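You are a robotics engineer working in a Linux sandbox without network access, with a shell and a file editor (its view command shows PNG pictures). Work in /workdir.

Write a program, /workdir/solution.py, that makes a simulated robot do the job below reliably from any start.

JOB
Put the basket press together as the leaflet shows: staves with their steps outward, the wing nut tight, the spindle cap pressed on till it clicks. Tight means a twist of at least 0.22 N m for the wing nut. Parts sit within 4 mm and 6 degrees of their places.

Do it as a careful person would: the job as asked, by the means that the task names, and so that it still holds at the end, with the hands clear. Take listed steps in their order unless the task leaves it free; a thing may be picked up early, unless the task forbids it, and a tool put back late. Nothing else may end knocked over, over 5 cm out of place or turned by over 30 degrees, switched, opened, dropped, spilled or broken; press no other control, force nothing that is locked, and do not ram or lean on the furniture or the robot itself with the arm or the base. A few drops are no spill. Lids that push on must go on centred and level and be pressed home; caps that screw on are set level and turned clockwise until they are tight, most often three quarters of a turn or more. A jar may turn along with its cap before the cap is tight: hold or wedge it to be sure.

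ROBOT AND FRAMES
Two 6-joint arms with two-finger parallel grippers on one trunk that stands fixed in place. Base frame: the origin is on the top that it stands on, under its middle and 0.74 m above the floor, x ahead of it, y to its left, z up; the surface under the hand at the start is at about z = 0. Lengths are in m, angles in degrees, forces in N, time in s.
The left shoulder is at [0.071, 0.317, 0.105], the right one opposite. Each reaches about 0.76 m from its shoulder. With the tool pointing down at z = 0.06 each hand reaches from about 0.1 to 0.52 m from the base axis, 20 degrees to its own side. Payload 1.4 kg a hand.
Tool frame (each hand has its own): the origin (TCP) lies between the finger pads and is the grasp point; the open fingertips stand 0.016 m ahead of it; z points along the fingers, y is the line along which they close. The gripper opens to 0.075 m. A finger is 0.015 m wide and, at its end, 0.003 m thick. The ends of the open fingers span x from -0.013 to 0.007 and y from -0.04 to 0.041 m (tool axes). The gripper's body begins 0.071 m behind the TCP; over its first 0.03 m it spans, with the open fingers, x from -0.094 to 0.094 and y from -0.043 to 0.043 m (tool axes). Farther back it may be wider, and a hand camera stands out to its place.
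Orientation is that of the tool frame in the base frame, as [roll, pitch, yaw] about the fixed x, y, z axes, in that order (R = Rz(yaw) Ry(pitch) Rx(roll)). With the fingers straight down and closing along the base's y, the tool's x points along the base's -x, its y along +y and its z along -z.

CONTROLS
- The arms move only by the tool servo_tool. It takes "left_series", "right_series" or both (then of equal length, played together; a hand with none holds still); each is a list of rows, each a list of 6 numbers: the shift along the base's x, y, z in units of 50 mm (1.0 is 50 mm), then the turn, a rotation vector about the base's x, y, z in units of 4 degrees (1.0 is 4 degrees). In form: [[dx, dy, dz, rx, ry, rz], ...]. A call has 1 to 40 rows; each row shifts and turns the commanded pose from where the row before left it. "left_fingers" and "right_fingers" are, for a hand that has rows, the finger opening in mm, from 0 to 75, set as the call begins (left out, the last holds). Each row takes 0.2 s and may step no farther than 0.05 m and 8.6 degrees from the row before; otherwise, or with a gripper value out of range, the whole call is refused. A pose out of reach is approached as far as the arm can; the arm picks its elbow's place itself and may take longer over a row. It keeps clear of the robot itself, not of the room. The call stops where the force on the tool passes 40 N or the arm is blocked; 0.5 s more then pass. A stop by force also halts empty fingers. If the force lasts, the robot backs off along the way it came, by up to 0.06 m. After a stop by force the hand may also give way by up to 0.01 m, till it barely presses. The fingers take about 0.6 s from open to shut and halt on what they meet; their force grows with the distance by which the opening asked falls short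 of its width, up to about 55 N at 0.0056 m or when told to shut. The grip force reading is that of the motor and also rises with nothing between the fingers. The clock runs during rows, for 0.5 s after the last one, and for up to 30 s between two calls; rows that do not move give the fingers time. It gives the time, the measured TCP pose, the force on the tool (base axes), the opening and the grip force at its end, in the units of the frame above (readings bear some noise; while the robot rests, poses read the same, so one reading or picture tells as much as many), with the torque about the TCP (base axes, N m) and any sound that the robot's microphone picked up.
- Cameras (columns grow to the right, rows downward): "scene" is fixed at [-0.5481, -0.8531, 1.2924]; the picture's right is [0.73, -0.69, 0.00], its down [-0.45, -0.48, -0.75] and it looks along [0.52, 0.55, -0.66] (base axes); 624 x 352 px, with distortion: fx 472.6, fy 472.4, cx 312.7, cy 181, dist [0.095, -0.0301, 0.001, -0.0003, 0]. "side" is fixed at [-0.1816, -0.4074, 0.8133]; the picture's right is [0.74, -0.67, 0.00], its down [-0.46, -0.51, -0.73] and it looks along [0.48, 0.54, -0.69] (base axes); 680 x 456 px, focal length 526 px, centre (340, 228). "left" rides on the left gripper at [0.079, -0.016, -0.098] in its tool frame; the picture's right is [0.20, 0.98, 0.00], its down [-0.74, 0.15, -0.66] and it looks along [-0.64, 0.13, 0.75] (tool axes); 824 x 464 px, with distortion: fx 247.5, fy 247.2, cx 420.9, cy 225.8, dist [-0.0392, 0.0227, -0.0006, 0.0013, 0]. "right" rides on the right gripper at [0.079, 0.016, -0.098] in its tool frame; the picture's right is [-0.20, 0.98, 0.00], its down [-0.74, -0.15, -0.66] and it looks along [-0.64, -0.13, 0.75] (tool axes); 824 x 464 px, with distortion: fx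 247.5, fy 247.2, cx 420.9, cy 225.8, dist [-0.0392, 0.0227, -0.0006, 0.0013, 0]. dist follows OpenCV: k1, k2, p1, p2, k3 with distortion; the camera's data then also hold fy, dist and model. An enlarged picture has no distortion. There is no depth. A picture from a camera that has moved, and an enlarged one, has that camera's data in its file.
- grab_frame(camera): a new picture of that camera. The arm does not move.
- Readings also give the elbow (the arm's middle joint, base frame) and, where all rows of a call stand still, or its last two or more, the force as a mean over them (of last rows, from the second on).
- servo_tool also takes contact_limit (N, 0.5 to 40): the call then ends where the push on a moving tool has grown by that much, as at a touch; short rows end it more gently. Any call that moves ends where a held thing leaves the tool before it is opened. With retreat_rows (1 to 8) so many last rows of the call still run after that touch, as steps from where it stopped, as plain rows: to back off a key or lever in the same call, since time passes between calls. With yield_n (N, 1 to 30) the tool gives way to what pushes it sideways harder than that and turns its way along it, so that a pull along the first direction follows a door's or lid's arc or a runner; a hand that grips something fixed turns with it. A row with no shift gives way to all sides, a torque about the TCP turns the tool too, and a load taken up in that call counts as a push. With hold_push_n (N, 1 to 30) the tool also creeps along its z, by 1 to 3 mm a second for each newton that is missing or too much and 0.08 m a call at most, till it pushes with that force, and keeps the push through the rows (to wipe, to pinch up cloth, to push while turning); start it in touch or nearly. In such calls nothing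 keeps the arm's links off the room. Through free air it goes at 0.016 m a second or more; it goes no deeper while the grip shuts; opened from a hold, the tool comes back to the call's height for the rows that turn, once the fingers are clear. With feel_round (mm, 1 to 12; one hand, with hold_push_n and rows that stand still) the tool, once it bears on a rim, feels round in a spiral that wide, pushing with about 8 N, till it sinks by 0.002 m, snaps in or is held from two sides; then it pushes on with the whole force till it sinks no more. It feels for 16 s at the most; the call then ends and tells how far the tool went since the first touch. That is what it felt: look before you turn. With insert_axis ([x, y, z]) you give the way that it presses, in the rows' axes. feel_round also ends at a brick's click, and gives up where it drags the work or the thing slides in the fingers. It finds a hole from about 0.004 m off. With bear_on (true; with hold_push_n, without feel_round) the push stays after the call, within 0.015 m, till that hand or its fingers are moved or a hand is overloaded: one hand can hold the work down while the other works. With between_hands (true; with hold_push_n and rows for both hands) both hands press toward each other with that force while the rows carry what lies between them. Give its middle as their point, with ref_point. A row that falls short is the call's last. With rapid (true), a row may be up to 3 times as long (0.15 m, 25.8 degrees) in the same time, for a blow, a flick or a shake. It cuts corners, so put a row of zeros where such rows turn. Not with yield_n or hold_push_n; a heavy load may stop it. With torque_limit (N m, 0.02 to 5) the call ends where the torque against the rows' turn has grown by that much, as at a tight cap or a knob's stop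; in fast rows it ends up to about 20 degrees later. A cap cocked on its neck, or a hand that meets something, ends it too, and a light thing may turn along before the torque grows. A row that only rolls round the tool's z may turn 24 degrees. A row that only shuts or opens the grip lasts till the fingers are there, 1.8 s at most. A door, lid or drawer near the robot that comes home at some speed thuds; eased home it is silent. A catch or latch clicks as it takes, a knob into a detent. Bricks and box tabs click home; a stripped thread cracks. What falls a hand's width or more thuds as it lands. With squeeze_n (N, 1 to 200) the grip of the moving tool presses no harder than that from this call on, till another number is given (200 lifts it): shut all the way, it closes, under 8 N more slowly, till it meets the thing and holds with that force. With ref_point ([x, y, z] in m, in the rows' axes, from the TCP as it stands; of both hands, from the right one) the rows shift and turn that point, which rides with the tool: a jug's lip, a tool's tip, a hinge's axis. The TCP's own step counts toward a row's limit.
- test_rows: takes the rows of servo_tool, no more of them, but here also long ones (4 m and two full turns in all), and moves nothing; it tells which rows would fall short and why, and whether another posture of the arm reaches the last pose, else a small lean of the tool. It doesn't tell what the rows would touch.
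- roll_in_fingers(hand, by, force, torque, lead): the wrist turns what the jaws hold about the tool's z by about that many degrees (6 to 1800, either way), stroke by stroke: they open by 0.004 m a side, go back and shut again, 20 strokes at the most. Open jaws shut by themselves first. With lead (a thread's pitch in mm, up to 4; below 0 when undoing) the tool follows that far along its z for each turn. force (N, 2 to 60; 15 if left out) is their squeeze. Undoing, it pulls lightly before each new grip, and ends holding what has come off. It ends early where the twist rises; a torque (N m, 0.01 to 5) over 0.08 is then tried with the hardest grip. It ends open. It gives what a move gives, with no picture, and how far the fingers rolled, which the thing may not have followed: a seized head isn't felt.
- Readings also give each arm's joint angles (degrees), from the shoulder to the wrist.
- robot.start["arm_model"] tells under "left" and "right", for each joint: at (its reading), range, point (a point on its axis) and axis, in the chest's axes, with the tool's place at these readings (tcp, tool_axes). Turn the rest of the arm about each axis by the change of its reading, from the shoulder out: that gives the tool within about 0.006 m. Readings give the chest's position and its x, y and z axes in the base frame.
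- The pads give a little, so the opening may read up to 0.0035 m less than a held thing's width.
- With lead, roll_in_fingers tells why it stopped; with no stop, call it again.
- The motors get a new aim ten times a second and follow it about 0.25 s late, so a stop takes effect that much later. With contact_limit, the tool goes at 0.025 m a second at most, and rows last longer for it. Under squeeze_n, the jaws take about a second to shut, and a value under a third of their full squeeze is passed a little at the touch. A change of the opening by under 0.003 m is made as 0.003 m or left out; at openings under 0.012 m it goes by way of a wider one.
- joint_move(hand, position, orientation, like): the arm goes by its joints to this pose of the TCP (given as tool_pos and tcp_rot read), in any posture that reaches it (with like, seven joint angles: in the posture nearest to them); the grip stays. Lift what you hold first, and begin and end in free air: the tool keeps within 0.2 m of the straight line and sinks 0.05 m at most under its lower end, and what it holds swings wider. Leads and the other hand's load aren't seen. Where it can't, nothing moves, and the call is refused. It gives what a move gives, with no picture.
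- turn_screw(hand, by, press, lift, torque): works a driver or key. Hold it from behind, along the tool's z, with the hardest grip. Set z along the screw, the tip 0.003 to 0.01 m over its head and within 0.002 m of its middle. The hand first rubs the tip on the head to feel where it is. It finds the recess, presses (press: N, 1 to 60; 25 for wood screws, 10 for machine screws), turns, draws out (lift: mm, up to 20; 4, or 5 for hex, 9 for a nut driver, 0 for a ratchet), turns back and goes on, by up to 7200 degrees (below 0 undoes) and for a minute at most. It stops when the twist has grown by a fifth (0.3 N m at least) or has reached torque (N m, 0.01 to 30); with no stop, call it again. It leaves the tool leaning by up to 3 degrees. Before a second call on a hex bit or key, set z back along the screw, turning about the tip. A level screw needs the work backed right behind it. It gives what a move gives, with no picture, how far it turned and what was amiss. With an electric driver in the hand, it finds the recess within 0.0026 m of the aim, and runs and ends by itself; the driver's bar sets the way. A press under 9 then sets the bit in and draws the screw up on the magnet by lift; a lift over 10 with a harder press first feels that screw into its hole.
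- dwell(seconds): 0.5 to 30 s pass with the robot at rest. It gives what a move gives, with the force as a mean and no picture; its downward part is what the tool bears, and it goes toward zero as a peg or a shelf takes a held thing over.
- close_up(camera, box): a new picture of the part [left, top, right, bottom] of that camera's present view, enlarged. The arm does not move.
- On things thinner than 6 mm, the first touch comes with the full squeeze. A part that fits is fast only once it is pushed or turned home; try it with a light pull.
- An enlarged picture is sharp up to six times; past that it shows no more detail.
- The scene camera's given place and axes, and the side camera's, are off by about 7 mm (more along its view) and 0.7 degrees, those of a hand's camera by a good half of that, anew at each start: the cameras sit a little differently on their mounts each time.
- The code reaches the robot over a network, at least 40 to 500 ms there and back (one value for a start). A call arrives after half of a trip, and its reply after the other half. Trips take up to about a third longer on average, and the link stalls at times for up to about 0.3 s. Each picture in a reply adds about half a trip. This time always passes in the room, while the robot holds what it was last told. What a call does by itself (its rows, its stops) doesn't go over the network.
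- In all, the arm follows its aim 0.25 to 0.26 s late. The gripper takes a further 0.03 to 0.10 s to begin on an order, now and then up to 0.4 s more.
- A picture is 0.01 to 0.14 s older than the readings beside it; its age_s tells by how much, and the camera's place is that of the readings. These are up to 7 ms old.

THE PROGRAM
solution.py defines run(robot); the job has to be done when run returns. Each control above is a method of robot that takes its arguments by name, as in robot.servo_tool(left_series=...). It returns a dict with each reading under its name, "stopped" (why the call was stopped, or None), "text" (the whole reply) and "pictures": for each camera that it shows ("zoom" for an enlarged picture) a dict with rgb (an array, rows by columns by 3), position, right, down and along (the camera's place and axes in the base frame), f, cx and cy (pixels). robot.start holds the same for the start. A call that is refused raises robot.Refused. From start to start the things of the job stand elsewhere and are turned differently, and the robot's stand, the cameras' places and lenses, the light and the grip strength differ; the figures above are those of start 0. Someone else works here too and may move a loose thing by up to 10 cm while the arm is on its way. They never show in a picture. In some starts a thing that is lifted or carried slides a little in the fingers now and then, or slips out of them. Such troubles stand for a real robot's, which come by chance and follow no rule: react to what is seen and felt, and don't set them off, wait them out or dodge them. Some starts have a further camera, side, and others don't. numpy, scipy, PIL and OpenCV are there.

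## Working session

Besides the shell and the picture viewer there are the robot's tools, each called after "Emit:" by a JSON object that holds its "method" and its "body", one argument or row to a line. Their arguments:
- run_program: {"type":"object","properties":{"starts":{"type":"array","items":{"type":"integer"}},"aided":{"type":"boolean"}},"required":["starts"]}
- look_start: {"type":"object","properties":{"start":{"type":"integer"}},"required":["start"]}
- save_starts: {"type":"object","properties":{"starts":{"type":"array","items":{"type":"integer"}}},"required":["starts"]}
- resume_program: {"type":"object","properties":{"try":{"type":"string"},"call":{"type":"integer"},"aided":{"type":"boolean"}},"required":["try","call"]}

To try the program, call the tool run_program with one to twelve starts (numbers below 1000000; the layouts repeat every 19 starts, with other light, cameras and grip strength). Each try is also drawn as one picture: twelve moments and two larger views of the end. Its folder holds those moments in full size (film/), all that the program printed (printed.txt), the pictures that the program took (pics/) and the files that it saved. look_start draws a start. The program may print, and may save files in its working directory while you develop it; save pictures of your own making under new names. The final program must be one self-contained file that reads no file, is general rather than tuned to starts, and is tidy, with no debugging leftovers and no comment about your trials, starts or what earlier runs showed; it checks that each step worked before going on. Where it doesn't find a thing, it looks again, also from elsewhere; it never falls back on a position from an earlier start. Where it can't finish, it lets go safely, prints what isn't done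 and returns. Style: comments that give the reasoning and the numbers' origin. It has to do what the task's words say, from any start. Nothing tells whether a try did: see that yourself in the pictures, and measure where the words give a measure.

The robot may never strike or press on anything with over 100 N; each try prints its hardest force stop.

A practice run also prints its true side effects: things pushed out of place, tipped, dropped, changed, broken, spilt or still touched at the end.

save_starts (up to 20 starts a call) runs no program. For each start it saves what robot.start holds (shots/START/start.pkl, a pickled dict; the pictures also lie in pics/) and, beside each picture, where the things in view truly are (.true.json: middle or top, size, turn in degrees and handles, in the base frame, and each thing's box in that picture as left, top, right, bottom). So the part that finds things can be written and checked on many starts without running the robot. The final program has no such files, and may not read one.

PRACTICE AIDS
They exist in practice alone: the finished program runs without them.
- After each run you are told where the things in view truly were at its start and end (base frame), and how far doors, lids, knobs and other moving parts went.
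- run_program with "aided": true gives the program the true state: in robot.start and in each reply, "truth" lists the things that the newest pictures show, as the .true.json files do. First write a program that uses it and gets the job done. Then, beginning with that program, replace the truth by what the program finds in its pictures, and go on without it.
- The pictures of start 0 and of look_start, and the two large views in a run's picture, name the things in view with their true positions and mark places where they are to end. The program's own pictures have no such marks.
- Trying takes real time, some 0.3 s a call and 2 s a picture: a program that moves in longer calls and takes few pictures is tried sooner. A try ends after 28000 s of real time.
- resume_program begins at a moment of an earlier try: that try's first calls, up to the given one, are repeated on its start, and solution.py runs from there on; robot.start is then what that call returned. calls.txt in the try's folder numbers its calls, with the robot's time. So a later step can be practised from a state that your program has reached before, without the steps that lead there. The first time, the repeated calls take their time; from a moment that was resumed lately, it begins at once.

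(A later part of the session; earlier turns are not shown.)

```bash
cd /workdir; cat src/b_parts.py src/c_arm.py
```

```text
# ---------------------------------------------------------------------------
# The kit and the hand. All sizes are in millimetres, measured in close-ups.
# Each part stands on z = 0 of its own frame, the way up that the leaflet shows.
# ---------------------------------------------------------------------------

DISH_FLOOR = 36.0
SOCKET_CIRCLE = 47.5
SOCKET_TOP = 52.0
THREAD_TOP = 166.0
SPINDLE_TOP = 190.0
STAVE_HEIGHT = 95.0


def dish_shape(sockets=8):
    """The dish with its spindle and sockets."""
    press = Shape()
    press.lathe([(90, 35.2), (90, 50), (85.8, 50)])
    press.arc(85.8, DISH_FLOOR)
    press.tube(85.8, 90, 35.2, 50)
    press.tube(0, 90, 35.2, DISH_FLOOR)
    socket = Shape()
    socket.box((-7.25, 7.25), (-14.35, 14.35), (DISH_FLOOR, SOCKET_TOP))
    socket.lines([(x, y, SOCKET_TOP) for x, y in
                  ((3.95, 11.05), (-3.95, 11.05), (-3.95, -11.05), (3.95, -11.05))], True)
    for k in range(sockets):
        press.add(socket, rot_z(45 * k) @ shift(SOCKET_CIRCLE * MM))
    for r, z0, z1 in ((6, DISH_FLOOR, THREAD_TOP), (4.5, THREAD_TOP, SPINDLE_TOP - 1)):
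        press.cones.append(np.array([r, z0, r, z1]) * MM)
        press.tube(0, r, z0, z1)
    press.arc(3.5, SPINDLE_TOP)
    return press


def feet_shape():
    """The three feet, and the spout, which points along -x."""
    feet, foot = Shape(), Shape()
    for z in (0, 4.7):
        foot.lines([(92, 10.9, z), (111, 10.9, z), (111, -10.9, z), (92, -10.9, z)])
    foot.box((60, 111), (-10.9, 10.9), (0, 4.7), False)
    foot.box((60, 88), (-10.9, 10.9), (0, 35), False)
    for k in range(3):
        feet.add(foot, rot_z(120 * k))
    feet.box((-112, -88), (-8, 8), (15, 44), False)
    return feet


def press_shape():
    press = dish_shape()
    press.add(feet_shape(), np.eye(4))
    return press


def plate_shape(r, thickness, hub, height):
    plate = Shape()
    plate.lathe([(r, 0), (r, thickness)])
    plate.lathe([(hub, thickness), (hub, height), (6.7, height)])
    plate.tube(6.7, r, 0, thickness)
    plate.tube(6.7, hub, 0, height)
    return plate


def hoop_shape(inner, outer, reach):
    """A band with a lug at either end of its x axis."""
    hoop, lug = Shape(), Shape()
    hoop.lathe([(outer, 0), (outer, 13.8), (inner, 13.8)])
    hoop.arc(inner, 0)
    hoop.tube(inner, outer, 0, 13.8)
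    for z in (0, 13.8):
        lug.lines([(outer, 4.9, z), (reach, 4.9, z), (reach, -4.9, z), (outer, -4.9, z)])
    for y in (-4.9, 4.9):
        lug.lines([(reach, y, 0), (reach, y, 13.8)])
    lug.box((outer - 1, reach), (-4.9, 4.9), (0, 13.8), False)
    for yaw in (0, 180):
        hoop.add(lug, rot_z(yaw))
    return hoop


def ring_shape(r, height, bore):
    ring = Shape()
    ring.lathe([(r, 0), (r, height), (bore, height)])
    ring.tube(bore, r, 0, height)
    return ring


def nut_shape():
    """The wings lie along x."""
    nut, wing = ring_shape(12.5, 15.8, 6.5), Shape()
    outline = [(11.4, 1), (28, 8.3), (28.6, 24.2), (16.6, 24), (11.1, 15.8)]
    wing.prism(*([(x, y, z) for x, z in outline] for y in (-3.4, 3.4)))
    for yaw in (0, 180):
        nut.add(wing, rot_z(yaw))
    return nut


def cap_shape():
    cap = Shape()
    cap.lathe([(9, 0), (9, 15.7), (6, 21)])
    cap.tube(0, 9, 0, 15.7)
    cap.tube(0, 6, 0, 21)
    return cap


def stave_shape():
    """The origin is under the tenon; the steps face +x and curve about the spindle."""
    stave, half, back = Shape(), 15.5, 43.5 - SOCKET_CIRCLE
    profile = [(49, 95), (52.1, 89), (52.1, 68), (55.1, 68), (56.5, 66.3), (56.5, 32), (60, 32), (60, 16.2)]

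    def front(r, y, z):
        return math.sqrt(r * r - y * y) - SOCKET_CIRCLE, y, z

    for r, z in profile:
        stave.arc(r, z, (-SOCKET_CIRCLE, 0), math.asin(half / r))
    for y in (-half, half):
        stave.lines([(back, y, 16.2), (back, y, 95)] + [front(r, y, z) for r, z in profile], True)
    for z in (16.2, 95):
        stave.lines([(back, -half, z), (back, half, z)])
    for step in (profile[:2], profile[3:5], profile[6:7]):
        levels = step + [(step[-1][0], 16.2)]
        stave.solid([front(r, y, z) for r, z in levels for y in np.linspace(-half, half, 5)]
                    + [(back, y, z) for _, z in levels for y in (-half, half)])
    stave.box((-3.5, 3.5), (-10.5, 10.5), (0, 16.2))
    return stave


def rack_shape():
    rack = Shape()
    rack.box((-115, 115), (-52, 52), (0, 20))
    return rack


# Sections through a finger with the grip shut: z, inner y, outer y, and the x of its rear edge.
# The pad toes in by 3.4 degrees; the front edge, turned to the camera, runs straight at x = 5.5.
BLADE = [(15, -0.4, 2.8, -7.5), (-11.7, 1.2, 7.7, -30), (-35, 2.6, 17, -54), (-50, 3.5, 24, -91),
         (-66, 3.5, 24, -91)]


def finger_shape(side):
    finger = Shape()
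    mirror = np.array([1, side, 1])
    finger.lines(mirror * [(5.4, 3.16, -45), (5.46, -0.37, 14.5), (5.46, 2.8, 14.5),
                           (5.33, 7.65, -11.7), (5.8, 20, -42)])
    for pair in zip(BLADE, BLADE[1:]):
        finger.solid([mirror * (x, y, z) for z, inner, outer, rear in pair
                      for x in (5.4, rear) for y in (inner, outer)])
    return finger


def palm_shape():
    palm = Shape()
    palm.box((-91, 6), (-41, 41), (-86, -61), False)
    palm.box((-70, -12), (-29, 29), (-165, -86), False)
    return palm


FINGERS = {side: finger_shape(side) for side in (-1, 1)}
PALM = palm_shape()


def patch(corners, spacing):
    """Points spread over a four-sided patch, from millimetres to metres."""
    a, b, c, d = np.asarray(corners, float)
    u, v = (np.linspace(0, 1, 2 + int(max(np.linalg.norm(p - q), np.linalg.norm(r - s)) / spacing))
            for p, q, r, s in ((a, b, d, c), (a, d, b, c)))
    u, v = (k.reshape(-1, 1) for k in np.meshgrid(u, v))
    return ((1 - v) * (a + u * (b - a)) + v * (d + u * (c - d))) * MM


def bunches(points, size=24):
    """Points split into close-lying bunches of equal size."""
    if len(points) <= size:
        return [np.resize(points, (size, 3))]
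    points = points[np.argsort(points[:, np.ptp(points, axis=0).argmax()])]
    return bunches(points[:len(points) // 2], size) + bunches(points[len(points) // 2:], size)


@functools.cache
def hand_skin(opening, camera_side):
    """Bunches of points on the hand, in the tool frame, to keep it off things. The opening is in mm."""
    points = []
    for side in (-1, 1):
        for (z0, in0, out0, rear0), (z1, in1, out1, rear1), spacing in zip(BLADE, BLADE[1:], (7, 11, 16, 24)):
            for y0, y1 in ((in0, in1), (out0, out1)):
                face = np.array([(6, y0, z0), (rear0, y0, z0), (rear1, y1, z1), (6, y1, z1)])
                points.append(patch((face + [0, opening / 2, 0]) * [1, side, 1], spacing))
    for z, spacing in ((-61, 11), (-86, 30)):
        points.append(patch([(6, -41, z), (-91, -41, z), (-91, 41, z), (6, 41, z)], spacing))
    # The camera's housing and the strut that carries it.
    y0, y1 = camera_side * 16 - 15, camera_side * 16 + 15
    outline = [(-10, -112), (70, -104), (88, -90), (102, -107), (85, -123)]
    for (x0, z0), (x1, z1) in zip(outline, outline[1:]):
        points.append(patch([(x0, y0, z0), (x1, y0, z1), (x1, y1, z1), (x0, y1, z0)], 12))
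    return np.array(bunches(np.unique(np.vstack(points).round(5), axis=0)))


# ---------------------------------------------------------------------------
# The arms.
# ---------------------------------------------------------------------------

# How far each joint's command must lead before it overcomes its friction. The elbow's
# sign is set against its neighbours' so that shaking all joints hardly tilts the tool.
STICTION = np.array([0.45, 0.55, -0.7, 0.65, 0.45, 0.6]) * DEG
# A shake that dies away, in units of that, leaves every joint at its command.
FADE = np.linspace(2.0, 0.3, 12)


def spins(axis, angles):
    """Turns about one coordinate axis, as a stack of poses."""
    i, j = (axis + 1) % 3, (axis + 2) % 3
    T = np.tile(np.eye(4), (len(angles), 1, 1))
    T[:, i, i] = T[:, j, j] = np.cos(angles)
    T[:, j, i], T[:, i, j] = np.sin(angles), -np.sin(angles)
    return T


def tool_reading(reply, hand):
    R = Rotation.from_euler("xyz", reply[hand + "_tcp_rot"], degrees=True).as_matrix()
    return pose(R, reply[hand + "_tool_pos"])


def camera_pose(picture):
    axes = np.array([picture["right"], picture["down"], picture["along"]]).T
    return pose(Rotation.from_matrix(axes).as_matrix(), picture["position"])


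class Linkage:
    """An arm's geometry, taken from the robot's own model.

    Joint angles are in radians: bearing, shoulder, elbow and wrist pitch (each 0 when in line,
    with the arm straight up), the wrist's sideways lean and the roll. All methods take stacks.
    """

    AXES = (2, 1, 1, 1, 0, 2)

    def __init__(self, start, hand):
        model, used = start["arm_model"][hand], [0, 1, 3, 4, 5, 6]
        chest = pose(np.array(start["chest axes"]).T, start["chest position"])
        point = apply(chest, model["point"])[used]
        axis = np.array(model["axis"])[used] @ chest[:3, :3].T
        tool = chest @ pose(np.array(model["tool_axes"]).T, model["tcp"])
        meet = point[4] + axis[4] * ((point[5] - point[4]) @ axis[4])
        self.foot = np.r_[point[0, :2], point[1, 2]]
        self.out, *self.lengths = np.linalg.norm(np.diff([self.foot, *point[1:4], meet], axis=0), axis=1)
        self.tcp = -apply(inverse(tool), meet)
        at = self.solve(tool[None])
        sense = [F[0, :3, k] @ a for F, k, a in zip(self.frames(at), self.AXES, axis)]
        travel = (np.array(model["range"]) - np.array(model["at"])[:, None])[used] * DEG
        self.limits = np.sort(at.T + np.sign(sense)[:, None] * travel, axis=1).T

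    def frames(self, q):
        """The pose of each joint, then of the tool."""
        before = [shift(*self.foot), shift(self.out), *(shift(z=d) for d in self.lengths), np.eye(4)]
        frames = [np.eye(4)]
        for step, axis, angles in zip(before, self.AXES, q.T):
            frames.append(frames[-1] @ step @ spins(axis, angles))
        return frames[1:] + [frames[-1] @ shift(*self.tcp)]

    def solve(self, T):
        """The joint angles, elbow up, for tool poses; not a number where out of reach."""
        upper, fore, wrist = self.lengths
        meet = T[:, :3, 3] - T[:, :3, :3] @ self.tcp - self.foot
        bearing = np.arctan2(meet[:, 1], meet[:, 0])
        R = spins(2, -bearing) @ T
        pitch = np.arctan2(R[:, 0, 2], R[:, 2, 2]) % (2 * math.pi)
        r = np.hypot(meet[:, 0], meet[:, 1]) - self.out - wrist * np.sin(pitch)
        z = meet[:, 2] - wrist * np.cos(pitch)
        with np.errstate(invalid="ignore"):
            elbow = np.arccos((r * r + z * z - upper ** 2 - fore ** 2) / (2 * upper * fore))
        shoulder = np.arctan2(r, z) - np.arctan2(fore * np.sin(elbow), upper + fore * np.cos(elbow))
        return np.c_[bearing, shoulder, elbow, pitch - shoulder - elbow,
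                     -np.arcsin(np.clip(R[:, 1, 2], -1, 1)), np.arctan2(R[:, 1, 0], R[:, 1, 1])]


class Arm:
    """One arm with its hand and camera. Poses and angles are the true ones, not those read.

    The readings differ from the truth by an offset and a sag in each joint and by how the whole
    arm stands. These errors are fitted to the camera's sightings of the press.
    """

    # Their likely sizes: joint offsets, sag for each metre of overhang, then a shift and a turn
    # of the whole arm, and of the tool on its wrist.
    DOUBT = np.r_[np.array([0.7, 0.7, 0.7, 3, 3, 3, 2, 2, 4, 6]) * DEG,
                  np.array([30, 30, 10]) * MM, np.array([0.5, 0.5, 5]) * DEG,
                  np.array([1, 1, 2]) * MM, np.array([0.3, 0.3, 0.1]) * DEG]

    def __init__(self, robot, hand):
        self.robot, self.hand = robot, hand
        self.linkage = Linkage(robot.start, hand)
        self.errors = np.zeros(len(self.DOUBT))
        self.sightings = []
        self.lens = robot.start["pictures"][hand]
        self.mount = inverse(tool_reading(robot.start, hand)) @ camera_pose(self.lens)
        self.held = None
        self.take_readings(robot.start)
        self.command = self.reading

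    # -- The model ----------------------------------------------------------

    def bend(self, q):
        """True angles less read ones."""
        frames = self.linkage.frames(q)
        mass = (frames[5] @ shift(z=0.07))[:, :3, 3]
        bend = np.tile(self.errors[:6], (len(q), 1))
        for j in range(1, 5):
            overhang = np.cross(UP, mass - frames[j][:, :3, 3])
            bend[:, j] += self.errors[5 + j] * (overhang * frames[j][:, :3, Linkage.AXES[j]]).sum(1)
        return bend

    def ends(self):
        """What the errors add before the first joint and after the last."""
        foot = shift(*self.linkage.foot)
        return moved(foot, self.errors[10:16]) @ inverse(foot), moved(np.eye(4), self.errors[16:])

    def frames(self, q):
        before, after = self.ends()
        frames = [before @ F for F in self.linkage.frames(np.atleast_2d(q))]
        return frames[:6] + [frames[6] @ after]

    def solve(self, T):
        before, after = self.ends()
        return self.linkage.solve(inverse(before) @ np.reshape(T, (-1, 4, 4)) @ inverse(after))

    def room(self, q):
        """Degrees to the nearest joint limit, by the true and by the read angles."""
        low, high = self.linkage.limits
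        room = np.min([np.minimum(a - low, high - a).min(1) for a in (q, q - self.bend(q))], axis=0)
        return np.nan_to_num(room / DEG, nan=-90)

    def true_angles(self, reading):
        reading = np.atleast_2d(reading)
        return reading + self.bend(reading + self.errors[:6])

    @property
    def q(self):
        return self.true_angles(self.reading)[0]

    @property
    def T(self):
        return self.frames(self.q)[-1][0]

    @property
    def aim(self):
        """The pose that the arm would take if nothing held it back."""
        return self.frames(self.true_angles(self.command))[-1][0]

    def learn(self):
        """Fit the errors to the sightings: pairs of read angles and the tool's pose as seen."""
        readings, seen = map(np.array, zip(*self.sightings))

        def misfit(scaled):
            self.errors = scaled * self.DOUBT
            model = self.frames(self.true_angles(readings))[-1]
            turns = Rotation.from_matrix(seen[:, :3, :3] @ model[:, :3, :3].transpose(0, 2, 1))
            # Play in the gears leaves each sighting some 0.5 mm and 0.12 degrees off.
            return np.r_[(seen - model)[:, :3, 3].ravel() / (0.5 * MM),
                         turns.as_rotvec().ravel() / (0.12 * DEG), scaled]

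        misfit(least_squares(misfit, self.errors / self.DOUBT, loss="soft_l1", f_scale=2).x)

    # -- Moving -------------------------------------------------------------

    def take_readings(self, reply):
        self.reading = self.linkage.solve(tool_reading(reply, self.hand)[None])[0]
        self.opening = reply[self.hand + "_gripper_width"]
        self.force = np.array(reply[self.hand + "_force"])
        self.torque = np.array(reply[self.hand + "_ft_torque"])
        self.reply = reply

    def rows(self, commands):
        """The robot's rows, in its units of 50 mm and 4 degrees, that lead through these commands."""
        poses = self.linkage.frames(np.vstack([self.command, commands]))[-1]
        steps = [gap(A, B) / ([0.05] * 3 + [4 * DEG] * 3) for A, B in zip(poses, poses[1:])]
        return {self.hand + "_series": np.array(steps).tolist()}

    def play(self, path, shake=0.0, fingers=None, **options):
        """Go through these joint angles, one to a row. Tells why it stopped early, if it did."""
        path = np.atleast_2d(path)
        swing = shake * (-1.0) ** np.arange(len(path))
        commands = path - self.bend(path) + swing[:, None] * STICTION
        if fingers is not None:
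            options[self.hand + "_fingers"] = fingers / MM
        for first in range(0, len(commands), 40):
            self.take_readings(self.robot.servo_tool(**self.rows(commands[first:first + 40]), **options))
            self.command = commands[first:first + 40][-1]
            if self.reply["stopped"] or "out of reach" in self.reply["text"]:
                self.command = self.reading
                return self.reply["stopped"] or "out of reach"
        return None

    def allows(self, corners):
        """Whether the robot's own guard lets the arm pass by way of these joint angles."""
        corners = np.vstack([self.true_angles(self.command), corners])
        path = np.vstack([np.linspace(a, b, 40 // len(corners) + 1)[1:] for a, b in zip(corners, corners[1:])])
        try:
            return "fall short" not in self.robot.test_rows(**self.rows(path - self.bend(path)))["text"]
        except self.robot.Refused:
            return False

    def glide(self, corners, **options):
        """Go through free air by way of these joint angles, easing in and out."""
        corners = np.vstack([self.true_angles(self.command), corners])
        path = np.vstack([np.linspace(a, b, 25) for a, b in zip(corners, corners[1:])])
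        tool = self.frames(path)[-1]
        swing = Rotation.from_matrix(tool[1:, :3, :3] @ tool[:-1, :3, :3].transpose(0, 2, 1)).magnitude()
        swing = np.maximum(swing, np.abs(np.diff(path, axis=0)).max(1))
        stride = np.linalg.norm(np.diff(tool[:, :3, 3], axis=0), axis=1)
        # At most 4 cm and 7 degrees to a row, and less with something in the hand.
        rows = np.r_[0, np.cumsum(np.maximum(stride / 0.04, swing / (7 * DEG)))] * (1.5 if self.held else 1)
        count = int(rows[-1]) + 4
        pace = np.minimum(np.minimum(np.arange(count) + 1, count - np.arange(count)), 4)
        along = np.cumsum(pace) / pace.sum() * rows[-1]
        return self.play(np.array([np.interp(along, rows, angles) for angles in path.T]).T, **options)

    def follow(self, poses, shake=0.0, **options):
        path = self.solve(poses)
        if self.room(path).min() < -2:
            raise Trouble(f"the {self.hand} arm cannot reach along its path")
        return self.play(path, shake, **options)

    def line(self, T, stride=5 * MM):
        """Poses that lead straight to T, by at most this stride and 3 degrees to a row."""
        start = self.aim
        step = gap(start, T)
        count = 1 + int(max(np.linalg.norm(step[:3]) / stride, np.linalg.norm(step[3:]) / (3 * DEG)))
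        return [blend(start, T, (k + 1) / count) for k in range(count)]

    def settle(self, T, within=0.5 * MM, way=()):
        """Bring the tool exactly to pose T in free air, from close by or along a way of poses."""
        for attempt in range(4):
            shake = np.r_[np.ones(len(way)), FADE * (1 + 0.1 * attempt), 0]
            stopped = self.follow([*way] + [T] * (len(FADE) + 1), shake)
            # The shake has shown where the command really leads.
            self.command, way = self.reading, ()
            miss = gap(self.T, T)
            if stopped or np.linalg.norm(miss[:3]) + 0.05 * np.linalg.norm(miss[3:]) < within:
                return stopped

    def grip(self, opening, **options):
        """Set the fingers and give them a second."""
        self.play(np.repeat(self.true_angles(self.command), 5, axis=0), fingers=opening, **options)

    def eased(self, poses, pivot):
        """These tool poses, each tipped outward as far as the wrist's range needs.

        The pivot is a point in the tool frame.
        """
        points = poses[:, :3, :3] @ pivot + poses[:, :3, 3]
        axes = unit(np.cross(points - self.linkage.foot, UP))
        poses, tipped = poses.copy(), poses.copy()
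        room = self.room(self.solve(poses))
        for _ in range(30):
            if room.min() >= 2:
                break
            tipped[:, :3, :3] = Rotation.from_rotvec(axes * 1.5 * DEG).as_matrix() @ tipped[:, :3, :3]
            tipped[:, :3, 3] = points - tipped[:, :3, :3] @ pivot
            now = self.room(self.solve(tipped))
            better = (room < 2) & (now > room)
            poses[better], room[better] = tipped[better], now[better]
        return poses

    # -- Looking ------------------------------------------------------------

    def picture(self, points=None, margin=8 * MM):
        """A picture from the hand: the whole view, or a close-up that takes in these points."""
        if points is None:
            return self.robot.grab_frame(camera=self.hand)["pictures"][self.hand]
        view = View(self.lens, [Link(self.T @ self.mount)])
        around = np.vstack([np.eye(3), -np.eye(3)]) * margin
        at = np.clip(view.project((np.asarray(points)[:, None] + around).reshape(-1, 3)), 0, view.size)
        # Past six times a close-up shows no more.
        half = view.size / 2 * np.clip((np.ptp(at, axis=0) / view.size).max(), 1 / 6, 0.99)
        middle = np.clip((at.min(0) + at.max(0)) / 2, half, view.size - half)
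        box = [int(k) for k in (*(middle - half), *(middle + half))]
        return self.robot.close_up(camera=self.hand, box=box)["pictures"]["zoom"]

    def hand_items(self, link):
        """The hand's own parts, which hide things from a camera."""
        fingers = [Item(FINGERS[side], link, Link(shift(y=side * self.opening / 2)), fitted=False,
                        margin=1.5 * MM) for side in (-1, 1)]
        return fingers + [Item(PALM, link, fitted=False, margin=3 * MM)]

    def calibrate_mount(self):
        """Find where the camera sits on the hand, from the fingers' edges at two openings."""
        at = self.mount[:3, 3]
        # The camera's given place is off by some 3 mm and 0.3 degrees along each axis.
        slip = Link(np.eye(4), (3, 3, 3, 0.3, 0.3, 0.3))
        chain, views = [Link(shift(*at)), slip, Link(shift(*-at) @ self.mount)], []
        for opening in (0.045, 0.075):
            self.grip(opening)
            items = [Item(FINGERS[side], Link(shift(y=side * self.opening / 2))) for side in (-1, 1)]
            frame = [(0.005, y * (opening / 2 + 0.02), z) for y in (-1, 1) for z in (-0.04, 0.02)]
            views.append(View(self.picture(apply(self.T, frame)), chain, items))
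        starts = [shift(*d) for d in np.vstack([np.zeros(3), np.eye(3), -np.eye(3)]) * 4 * MM]
        if best_fit(views, slip, starts, (3, 2, 1, 0.5, 0.25)).score() < 0.45:
            return False
        self.mount = chain_pose(chain)
        return True

    # -- The room that it takes ---------------------------------------------

    def balls(self, q):
        """Balls around the upper arm (5), forearm, wrist and hand: middles and radii."""
        frames = self.frames(q)
        upper, fore, wrist = self.linkage.lengths
        spots = ([(1, (0, 0, upper * t), 0.045) for t in np.linspace(0, 1, 5)]
                 + [(2, (-0.02, 0, fore * t), 0.045) for t in np.linspace(0.2, 1, 5)]
                 + [(3, (0, 0, wrist), 0.04), (3, (-0.045, 0, wrist + 0.01), 0.042), (5, (0, 0, 0.04), 0.036),
                    (6, (-0.041, 0, -0.08), 0.07), (6, (-0.015, 0, -0.02), 0.055),
                    (6, (0.035, 0, -0.115), 0.025), (6, self.mount[:3, 3] + (0.007, 0, -0.008), 0.022)])
        middles = np.stack([(frames[k] @ np.r_[at, 1])[:, :3] for k, at, _ in spots], axis=1)
        return middles, np.array([radius for _, _, radius in spots])
```

```bash
cd /workdir; cat src/d_scene.py src/e_find.py
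```

```text
# ---------------------------------------------------------------------------
# The table: what stands on it, and ways for the arms between these things.
# ---------------------------------------------------------------------------

class Thing:
    """Something on the table. Its pose is None while it is not known."""

    def __init__(self, name, shape, T=None, period=0):
        self.name, self.shape, self.T = name, shape, T
        self.period = period    # degrees after which it looks the same; 0 if it is round
        self.corners = np.vstack(shape.blocks)
        self.low, self.high = self.corners.min(0), self.corners.max(0)
        self.skin = np.array(bunches(np.vstack([shape.points[::4], self.corners])))

    def outline(self, T=None):
        return apply(self.T if T is None else T, self.corners)

    def middle(self):
        return apply(self.T, (self.low + self.high) / 2)


def grid(x, y, pitch):
    """Points of the table top, in rows."""
    u, v = np.meshgrid(np.arange(*x, pitch), np.arange(*y, pitch), indexing="ij")
    return np.stack([u, v, 0 * u], axis=-1)


def parked(arm, bearing=None):
    """Drawn back over its stand with the hand high, by default turned away from the other arm."""
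    return np.array([30 * np.sign(arm.linkage.foot[1]) if bearing is None else bearing, -25, 80, 88, 0, 0]) * DEG


class Scene:
    # Clearances beyond this are all alike.
    PLENTY = 0.03

    def __init__(self, robot):
        self.robot = robot
        self.random = np.random.default_rng(0)
        self.left, self.right = self.arms = Arm(robot, "left"), Arm(robot, "right")
        stand, mast = Shape(), Shape()
        stand.tube(0, 42, 0, 110)
        stand.box((-36, 36), (-100, 100), (0, 6), False)
        mast.tube(0, 50, 0, 900)
        self.things = [Thing("arm stand", stand, shift(*arm.linkage.foot[:2])) for arm in self.arms]
        self.things.append(Thing("camera mast", mast, shift()))
        # The hands stay above this height while anything on the table is unaccounted for.
        self.floor = 0.0

    def other(self, arm):
        return self.left if arm is self.right else self.right

    def placed(self, *but):
        return [thing for thing in self.things if thing.T is not None and thing not in but]

    def clearance(self, arm, q, opening=None, skip=(), planning=False):
        """For each set of joint angles, the least distance from the arm and its load to anything.

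        For planning, the hand counts as empty and the other arm as parked.
        """
        q, load, other = np.atleast_2d(q), None if planning else arm.held, self.other(arm)
        skin = hand_skin(round((opening or arm.opening) / MM), np.sign(arm.mount[1, 3]))
        # The fingertips are meant to come close to the table.
        tips = (np.linalg.norm(skin[..., ::2], axis=2) < 0.02) * 0.008
        if load:
            skin = np.vstack([skin, apply(load[1], load[0].skin)])
            tips = np.vstack([tips, np.zeros(load[0].skin.shape[:2])])
        tool, (balls, radii) = arm.frames(q)[-1], arm.balls(q)
        heights = tool[:, 2, :3] @ skin.reshape(-1, 3).T + tool[:, 2, 3:] + tips.ravel()
        least = np.minimum(heights.min(1), (balls[:, 3:13, 2] - radii[3:13]).min(1))
        least = np.minimum(least - self.floor, self.PLENTY)
        # Balls around the bunches tell which of them need a closer look.
        middles = skin.mean(1)
        padding = np.r_[np.linalg.norm(skin - middles[:, None], axis=2).max(1), radii[3:13]]
        middles = np.concatenate([middles @ tool[:, :3, :3].transpose(0, 2, 1) + tool[:, None, :3, 3],
                                  balls[:, 3:13]], axis=1)
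        for thing in self.placed(*skip):
            to_thing = inverse(thing.T)
            local = apply(to_thing, middles)
            row, k = np.nonzero(np.maximum(thing.low - local, local - thing.high).max(2) - padding < least[:, None])
            if len(row):
                bound = thing.shape.distance(local[row, k]) - padding[k]
                np.minimum.at(least, row, bound + np.where(k < len(skin), 2 * padding[k], 0))
                close = (bound < least[row]) & (k < len(skin))
                T = to_thing @ tool[row[close]]
                points = skin[k[close]] @ T[:, :3, :3].transpose(0, 2, 1) + T[:, None, :3, 3]
                np.minimum.at(least, row[close], thing.shape.distance(points.reshape(-1, 3)).reshape(-1, 24).min(1))
        others, sizes = other.balls(parked(other) if planning else other.q)
        apart = np.linalg.norm(balls[:, :, None] - others, axis=3) - radii[:, None] - sizes
        folded = np.linalg.norm(balls[:, 13:, None] - balls[:, None, :5], axis=3) - radii[13:, None] - radii[:5]
        # The robot's own guard steps in early between the arms; the balls are roomy within one.
        return np.minimum(least, np.minimum(apart.min((1, 2)) - 0.01, folded.min((1, 2)) + 0.01))

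    def waypoints(self, arm, ends, scatter, count):
        """Postures to try between two ends: raised over the straight way, or drawn back."""
        share = self.random.choice([0, 0, 0.25, 0.5, 0.75, 1, 1], count)
        tools = arm.frames(ends)[-1]
        raised = []
        for t in share:
            T = moved(blend(*tools, t), self.random.normal(0, scatter, 6) * [0.15, 0.15, 0, 0.5, 0.5, 1])
            T[2, 3] += self.random.uniform(0.01, 0.2)
            raised.append(moved(T, np.r_[0, 0, 0, unit(np.cross(T[:3, 3] - arm.linkage.foot, UP))
                                         * self.random.uniform(0, 0.6)]))
        back = ends[0] + share[:, None] * (ends[1] - ends[0])
        back[:, 1:] += self.random.uniform(0.1, 1, (count, 1)) * (parked(arm) - back)[:, 1:]
        nodes = np.vstack([arm.solve(raised), back + self.random.normal(0, scatter / 2, back.shape)])
        nodes = nodes[arm.room(nodes) > 2]
        return nodes[self.clearance(arm, nodes) > 0.022]

    def route(self, arm, goal):
        """Joint angles by way of which the arm gets to the goal without touching anything."""
        ends = np.array([arm.q, goal])
        at_ends = self.clearance(arm, ends)

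        def free(legs):
            paths = [np.linspace(a, b, 4 + int(np.abs(b - a).max() / (2.5 * DEG))) for a, b in legs]
            if not paths:
                return np.zeros(0, bool)
            q = np.vstack(paths)
            # Underway the arm strays by up to a centimetre; near either end it goes slowly.
            needed = np.minimum((at_ends - 3 * MM + 0.03 * cdist(q, ends)).min(1), 0.018)
            firsts = np.cumsum([0] + [len(path) for path in paths[:-1]])
            return np.logical_and.reduceat(self.clearance(arm, q) >= needed, firsts)

        if free([ends])[0] and arm.allows(ends[1:]):
            return ends[1:]
        for scatter, count in ((0.1, 25), (0.15, 60), (0.25, 120), (0.4, 200)):
            nodes = self.waypoints(arm, ends, scatter, count)
            early = nodes[free([(ends[0], node) for node in nodes])]
            late = nodes[free([(node, ends[1]) for node in nodes])]
            lengths = cdist(early, ends[:1]) + cdist(early, late) + cdist(ends[1:], late)
            legs = [(early[k // len(late)], late[k % len(late)]) for k in np.argsort(lengths, None)[:count]]
            legs += [(node, node) for node in early if (node == late).all(1).any()]
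            for leg in [leg for leg, good in zip(legs, free(legs)) if good][:3]:
                if arm.allows(np.vstack([leg, goal])):
                    return np.vstack([leg, goal])
        raise Trouble(f"the {arm.hand} arm finds no free way")

    def travel(self, arm, goal, **options):
        stopped = arm.glide(self.route(arm, goal), **options)
        if stopped:
            raise Trouble(f"the {arm.hand} arm was stopped on its way: {stopped}")

    def park(self, arm, bearing=None):
        if np.abs(parked(arm, bearing) - arm.q).max() > 5 * DEG:
            self.travel(arm, parked(arm, bearing))

    def way_out(self, arm, T, straight=0.0, opening=None):
        """Poses from T that go straight up so far, and then by the best slant into the open.

        On the slant the hand may tip about its load's foot, to keep within its range.
        """
        way = [shift(z=h) @ T for h in np.linspace(0, straight, 1 + math.ceil(straight / (4 * MM)))]
        slants = [UP] + [(math.cos(a), math.sin(a), z) for a in np.arange(12) * 30 * DEG for z in (0.2, 1.5)]
        reaches = np.arange(16) * 7 * MM
        rays = np.tile(way[-1], (len(slants), len(reaches), 1, 1))
        rays[..., :3, 3] += unit(slants)[:, None] * reaches[:, None]
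        rays = arm.eased(rays.reshape(-1, 4, 4), arm.held[1][:3, 3] if arm.held else np.zeros(3))
        q = arm.solve(rays)
        clear, reached = np.full(len(q), -1.0), arm.room(q) > 0
        clear[reached] = self.clearance(arm, q[reached], opening)
        clear = clear.reshape(len(slants), -1)
        # The best slant ends in the open, is short, and nowhere comes closer than at its start.
        worth = np.minimum(clear, 0.024) + 4 * np.minimum.accumulate(clear, 1) - 0.05 * reaches
        worth[0] += 0.001
        best, count = np.unravel_index(worth.argmax(), worth.shape)
        return way + list(rays.reshape(*clear.shape, 4, 4)[best, 1:count + 1])

    def viewpoints(self, arm, target, distances, heights=(35, 88), count=12000, most=250):
        """Free postures that show the target clear of the fingers, from these distances and
        heights (degrees over the table)."""
        draw = lambda *limits: self.random.uniform(*limits, count)
        rays = spins(2, draw(0, 2 * math.pi)) @ spins(1, (90 + draw(*heights)) * DEG)
        # The fingers fill the picture's middle, so the target goes 14 to 30 degrees above that.
        cameras = rays @ spins(2, draw(0, 2 * math.pi)) @ spins(1, draw(-25, 25) * DEG) \
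            @ spins(0, draw(-30, -20) * DEG)
        cameras[:, :3, 3] = target - rays[:, :3, 2] * draw(*distances)[:, None]
        q = arm.solve(cameras @ inverse(arm.mount))
        q = q[(arm.room(q) > 3) & (np.abs(q[:, 4]) < 50 * DEG)][:most]
        return q[self.clearance(arm, q) > 0.022]

    def view(self, arm, picture, hand=None, fitted=(), hidden=()):
        """A hand's picture with the items to fit, and all else that may stand in front of them."""
        hand = hand or Link(arm.T)
        others = [Item(thing.shape, Link(thing.T), fitted=False, margin=1.5 * MM)
                  for thing in self.placed(*hidden)]
        return View(picture, [hand, Link(arm.mount)], [*fitted, *arm.hand_items(hand), *others])


# ---------------------------------------------------------------------------
# Finding the press, and calibrating the arms on it.
# ---------------------------------------------------------------------------

# The part of the table that the arms can work on.
TABLE_X, TABLE_Y = (0.04, 0.66), (-0.46, 0.68)


def free_pixels(view):
    """Which pixels show none of the view's other items: the hand, and things already found."""
    camera = chain_pose(view.chain)
    free = np.ones(view.size[::-1], np.uint8)
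    for item in view.items:
        for block in () if item.fitted else item.shape.blocks:
            local = apply(inverse(camera) @ chain_pose(item.chain), block)
            local = local[local[:, 2] > 0.005]
            if len(local) > 2:
                cv2.fillConvexPoly(free, cv2.convexHull(view.pixels(local).astype(np.int32)), 0)
    return cv2.erode(free, np.ones((5, 5))) > 0


def peaks(scores, count, apart):
    """Indices of the highest local maxima of a 2-d array."""
    top = (scores == cv2.dilate(scores, np.ones((apart, apart)))) & (scores > 0)
    return np.argwhere(top)[np.argsort(-scores[top])[:count]]


def locate_dish(pictures):
    """Roughly where the press stands: the one red disc of 18 cm, in any of these pictures."""
    pitch = 5 * MM
    spots = grid(TABLE_X, TABLE_Y, pitch) + (0, 0, 0.045)
    red = np.zeros(spots.shape[:2], np.float32)
    for picture in pictures:
        view = View(picture, [Link(camera_pose(picture))])
        at = view.project(spots.reshape(-1, 3)).reshape(*red.shape, 2).astype(np.float32)
        colour = cv2.remap(view.image, at, None, cv2.INTER_LINEAR)
        # Log of red over green: 0.1 to 0.35 on the wood, over 0.7 on the red paint.
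        red = np.maximum(red, colour[..., 0] - colour[..., 1] > 0.55)
    disc = cv2.getStructuringElement(cv2.MORPH_ELLIPSE, (37, 37)).astype(np.float32)
    filled = cv2.filter2D(red, -1, disc / disc.sum(), borderType=cv2.BORDER_CONSTANT)
    filled = cv2.GaussianBlur(filled, (0, 0), 2)
    best = np.unravel_index(filled.argmax(), filled.shape)
    return spots[best][:2] if filled[best] > 0.5 else None


def best_turn(view, item, period, widths=(2, 1, 0.5, 0.25)):
    """Fit an item whose place is about right, trying all its turns about its own z."""
    link, yaws = item.chain[-1], np.arange(0, period, 1.5)
    T, everywhere = chain_pose(item.chain), np.ones(view.size[::-1], bool)
    maps = edge_maps(view, 0.8 * view.scale(T[:3, 3]))
    scores = np.array([sweep(view, maps, item.shape, T @ rot_z(yaw), np.zeros((1, 3)), everywhere)
                       for yaw in yaws])
    return best_fit([view], link, [link.T @ rot_z(yaws[i]) for i, _ in peaks(scores, 3, 5)], widths)


def sight_press(scene, arm):
    """Find the dish in the hand's picture. Gives the tool's true pose, or None, and how well
    the feet show at each of the eight turns that the sockets leave open."""
    press, first = scene.press, not (scene.left.sightings or scene.right.sightings)
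    doubt = 0.045 if len(arm.sightings) < 2 else 0.02
    hand = Link(arm.T, (doubt / MM,) * 3 + (doubt / 0.15 / DEG,) * 3)
    # The sockets would mislead until their turn is known, so at first rim and spindle go alone.
    item = Item(dish_shape(0) if first else press.shape, Link(press.T))
    view = scene.view(arm, arm.picture(press.outline(), doubt + 0.01), hand, [item], [press, scene.beyond])
    middle, eye = apply(press.T, (0, 0, 0.05)), (arm.T @ arm.mount)[:3, 3]
    sight = unit(middle - eye)
    across = unit(np.cross(sight, UP))
    offsets = grid((-doubt, doubt), (-doubt, doubt), 1.5 * MM) @ [across, np.cross(sight, across), sight]
    maps, free, starts = edge_maps(view, 1.5 * view.scale(middle)), free_pixels(view), []
    for depth in (0,) if len(arm.sightings) > 2 else (-0.02, 0, 0.02):
        scores = sweep(view, maps, item.shape, press.T, offsets.reshape(-1, 3) + depth * sight, free)
        for i, j in peaks(scores.reshape(offsets.shape[:2]), 2, 5):
            # The dish may seem displaced because it is, or because the hand leans.
            lean = about(eye, np.cross(offsets[i, j], sight) / np.linalg.norm(middle - eye))
            starts += [shift(*-depth * sight) @ about(middle, sight * twist * DEG) @ change @ arm.T
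                       for change in (lean, shift(*-offsets[i, j]))
                       for twist in ((0,) if arm.sightings else (-3, 3))]
    fit = best_fit([view], hand, starts, (4, 2, 1, 0.5, 0.3))
    if first:
        item.shape = press.shape
        fit = best_turn(view, item, 45)
    # True fits score 0.55 to 0.7, false ones under 0.4.
    if fit.score() < 0.46 or fit.seen() < 1000:
        return None, 0
    seen = chain_pose(item.chain)
    if first:
        # The first sighting says where the press stands, taking the hand's reading for true.
        press.T = upright(arm.T @ inverse(hand.T) @ seen)
        press.T[2, 3] = 0
    tool, votes = press.T @ inverse(seen) @ hand.T, []
    for k in range(8):
        feet = Item(feet_shape(), Link(press.T @ rot_z(45 * k)))
        fit = Fit([scene.view(arm, view.picture, Link(tool), [feet], [scene.beyond])], (0.5,))
        votes.append(fit.seen() * (fit.score() - 0.15))
    return tool, np.array(votes)


def calibrate(scene, arm):
    """Look at the press from postures as unlike as can be, until the arm's errors are known."""
    choices = scene.viewpoints(arm, apply(scene.press.T, (0, 0, 0.06)), (0.2, 0.34), (35, 75))
    steepness = unit((arm.frames(choices)[-1] @ arm.mount)[:, :3, 3] - scene.press.T[:3, 3])[:, 2]
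    taken, mounted, votes = [arm.q], False, 0
    for _ in range(18):
        # The dish is easiest to find from above. Later each step goes a moderate way, so that
        # the last sightings still tell where to look.
        worth = cdist(choices, taken).min(1) - 0.4 * np.linalg.norm(choices - arm.q, axis=1)
        taken.append(choices[np.argmax(worth if arm.sightings else np.minimum(worth, 0.1) + steepness)])
        try:
            scene.travel(arm, taken[-1])
        except Trouble:
            continue
        mounted = mounted or arm.calibrate_mount()
        seen, feet = sight_press(scene, arm) if mounted else (None, 0)
        if seen is not None:
            arm.sightings.append((arm.reading, seen))
            arm.learn()
            votes = votes + feet
        if len(arm.sightings) == 8:
            return votes
    raise Trouble(f"the {arm.hand} camera does not make out the press")


def recentre(scene):
    """Correct the press's place, which came from one crooked reading, by where the arms stand."""
    change = inverse(upright(blend(*(arm.ends()[0] for arm in scene.arms), 0.5)))
    change[2, 3] = 0
    scene.press.T = change @ scene.press.T
    for arm in scene.arms:
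        arm.sightings = [(reading, change @ T) for reading, T in arm.sightings]
        arm.learn()


def find_press(scene):
    """Raise both hands, find the press, and calibrate each arm on it."""
    for arm in scene.arms:
        out = arm.T[:3, 3] - arm.linkage.foot
        arm.follow(arm.line(shift(*arm.T[:2, 3], 0.24) @ rot_z(math.atan2(out[1], out[0]) / DEG)
                            @ rot_y(140) @ rot_z(arm.q[5] / DEG), 0.02))
    # Nothing of the kit stands higher than the spindle.
    scene.floor = SPINDLE_TOP * MM
    pictures = [p for name, p in scene.robot.start["pictures"].items() if name in ("scene", "side")]
    for bearings in ((-20, 40), (20, 10), (-45, -10)):
        for arm, bearing in zip(scene.arms, bearings):
            scene.park(arm, bearing)
            pictures.append(arm.picture())
        place = locate_dish(pictures)
        if place is not None:
            break
    else:
        raise Trouble("the press is nowhere to be seen")
    scene.press = Thing("press", dish_shape(), shift(*place))
    # Until the rest is found, the hands stay over the staves' tops and near the press's far rim.
    beyond = Shape()
    beyond.box((150, 400), (-500, 500), (0, 300), False)
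    scene.beyond = Thing("unknown ground", beyond, shift(*place))
    scene.things += [scene.press, scene.beyond]
    scene.floor = 0.11
    votes = 0
    for arm in scene.arms:
        scene.park(scene.other(arm))
        votes = votes + calibrate(scene, arm)
    print("votes", votes.round())
    scene.things.remove(scene.press)
    scene.press = Thing("press", press_shape(), scene.press.T @ rot_z(45 * votes.argmax()))
    scene.things.append(scene.press)
    recentre(scene)
```

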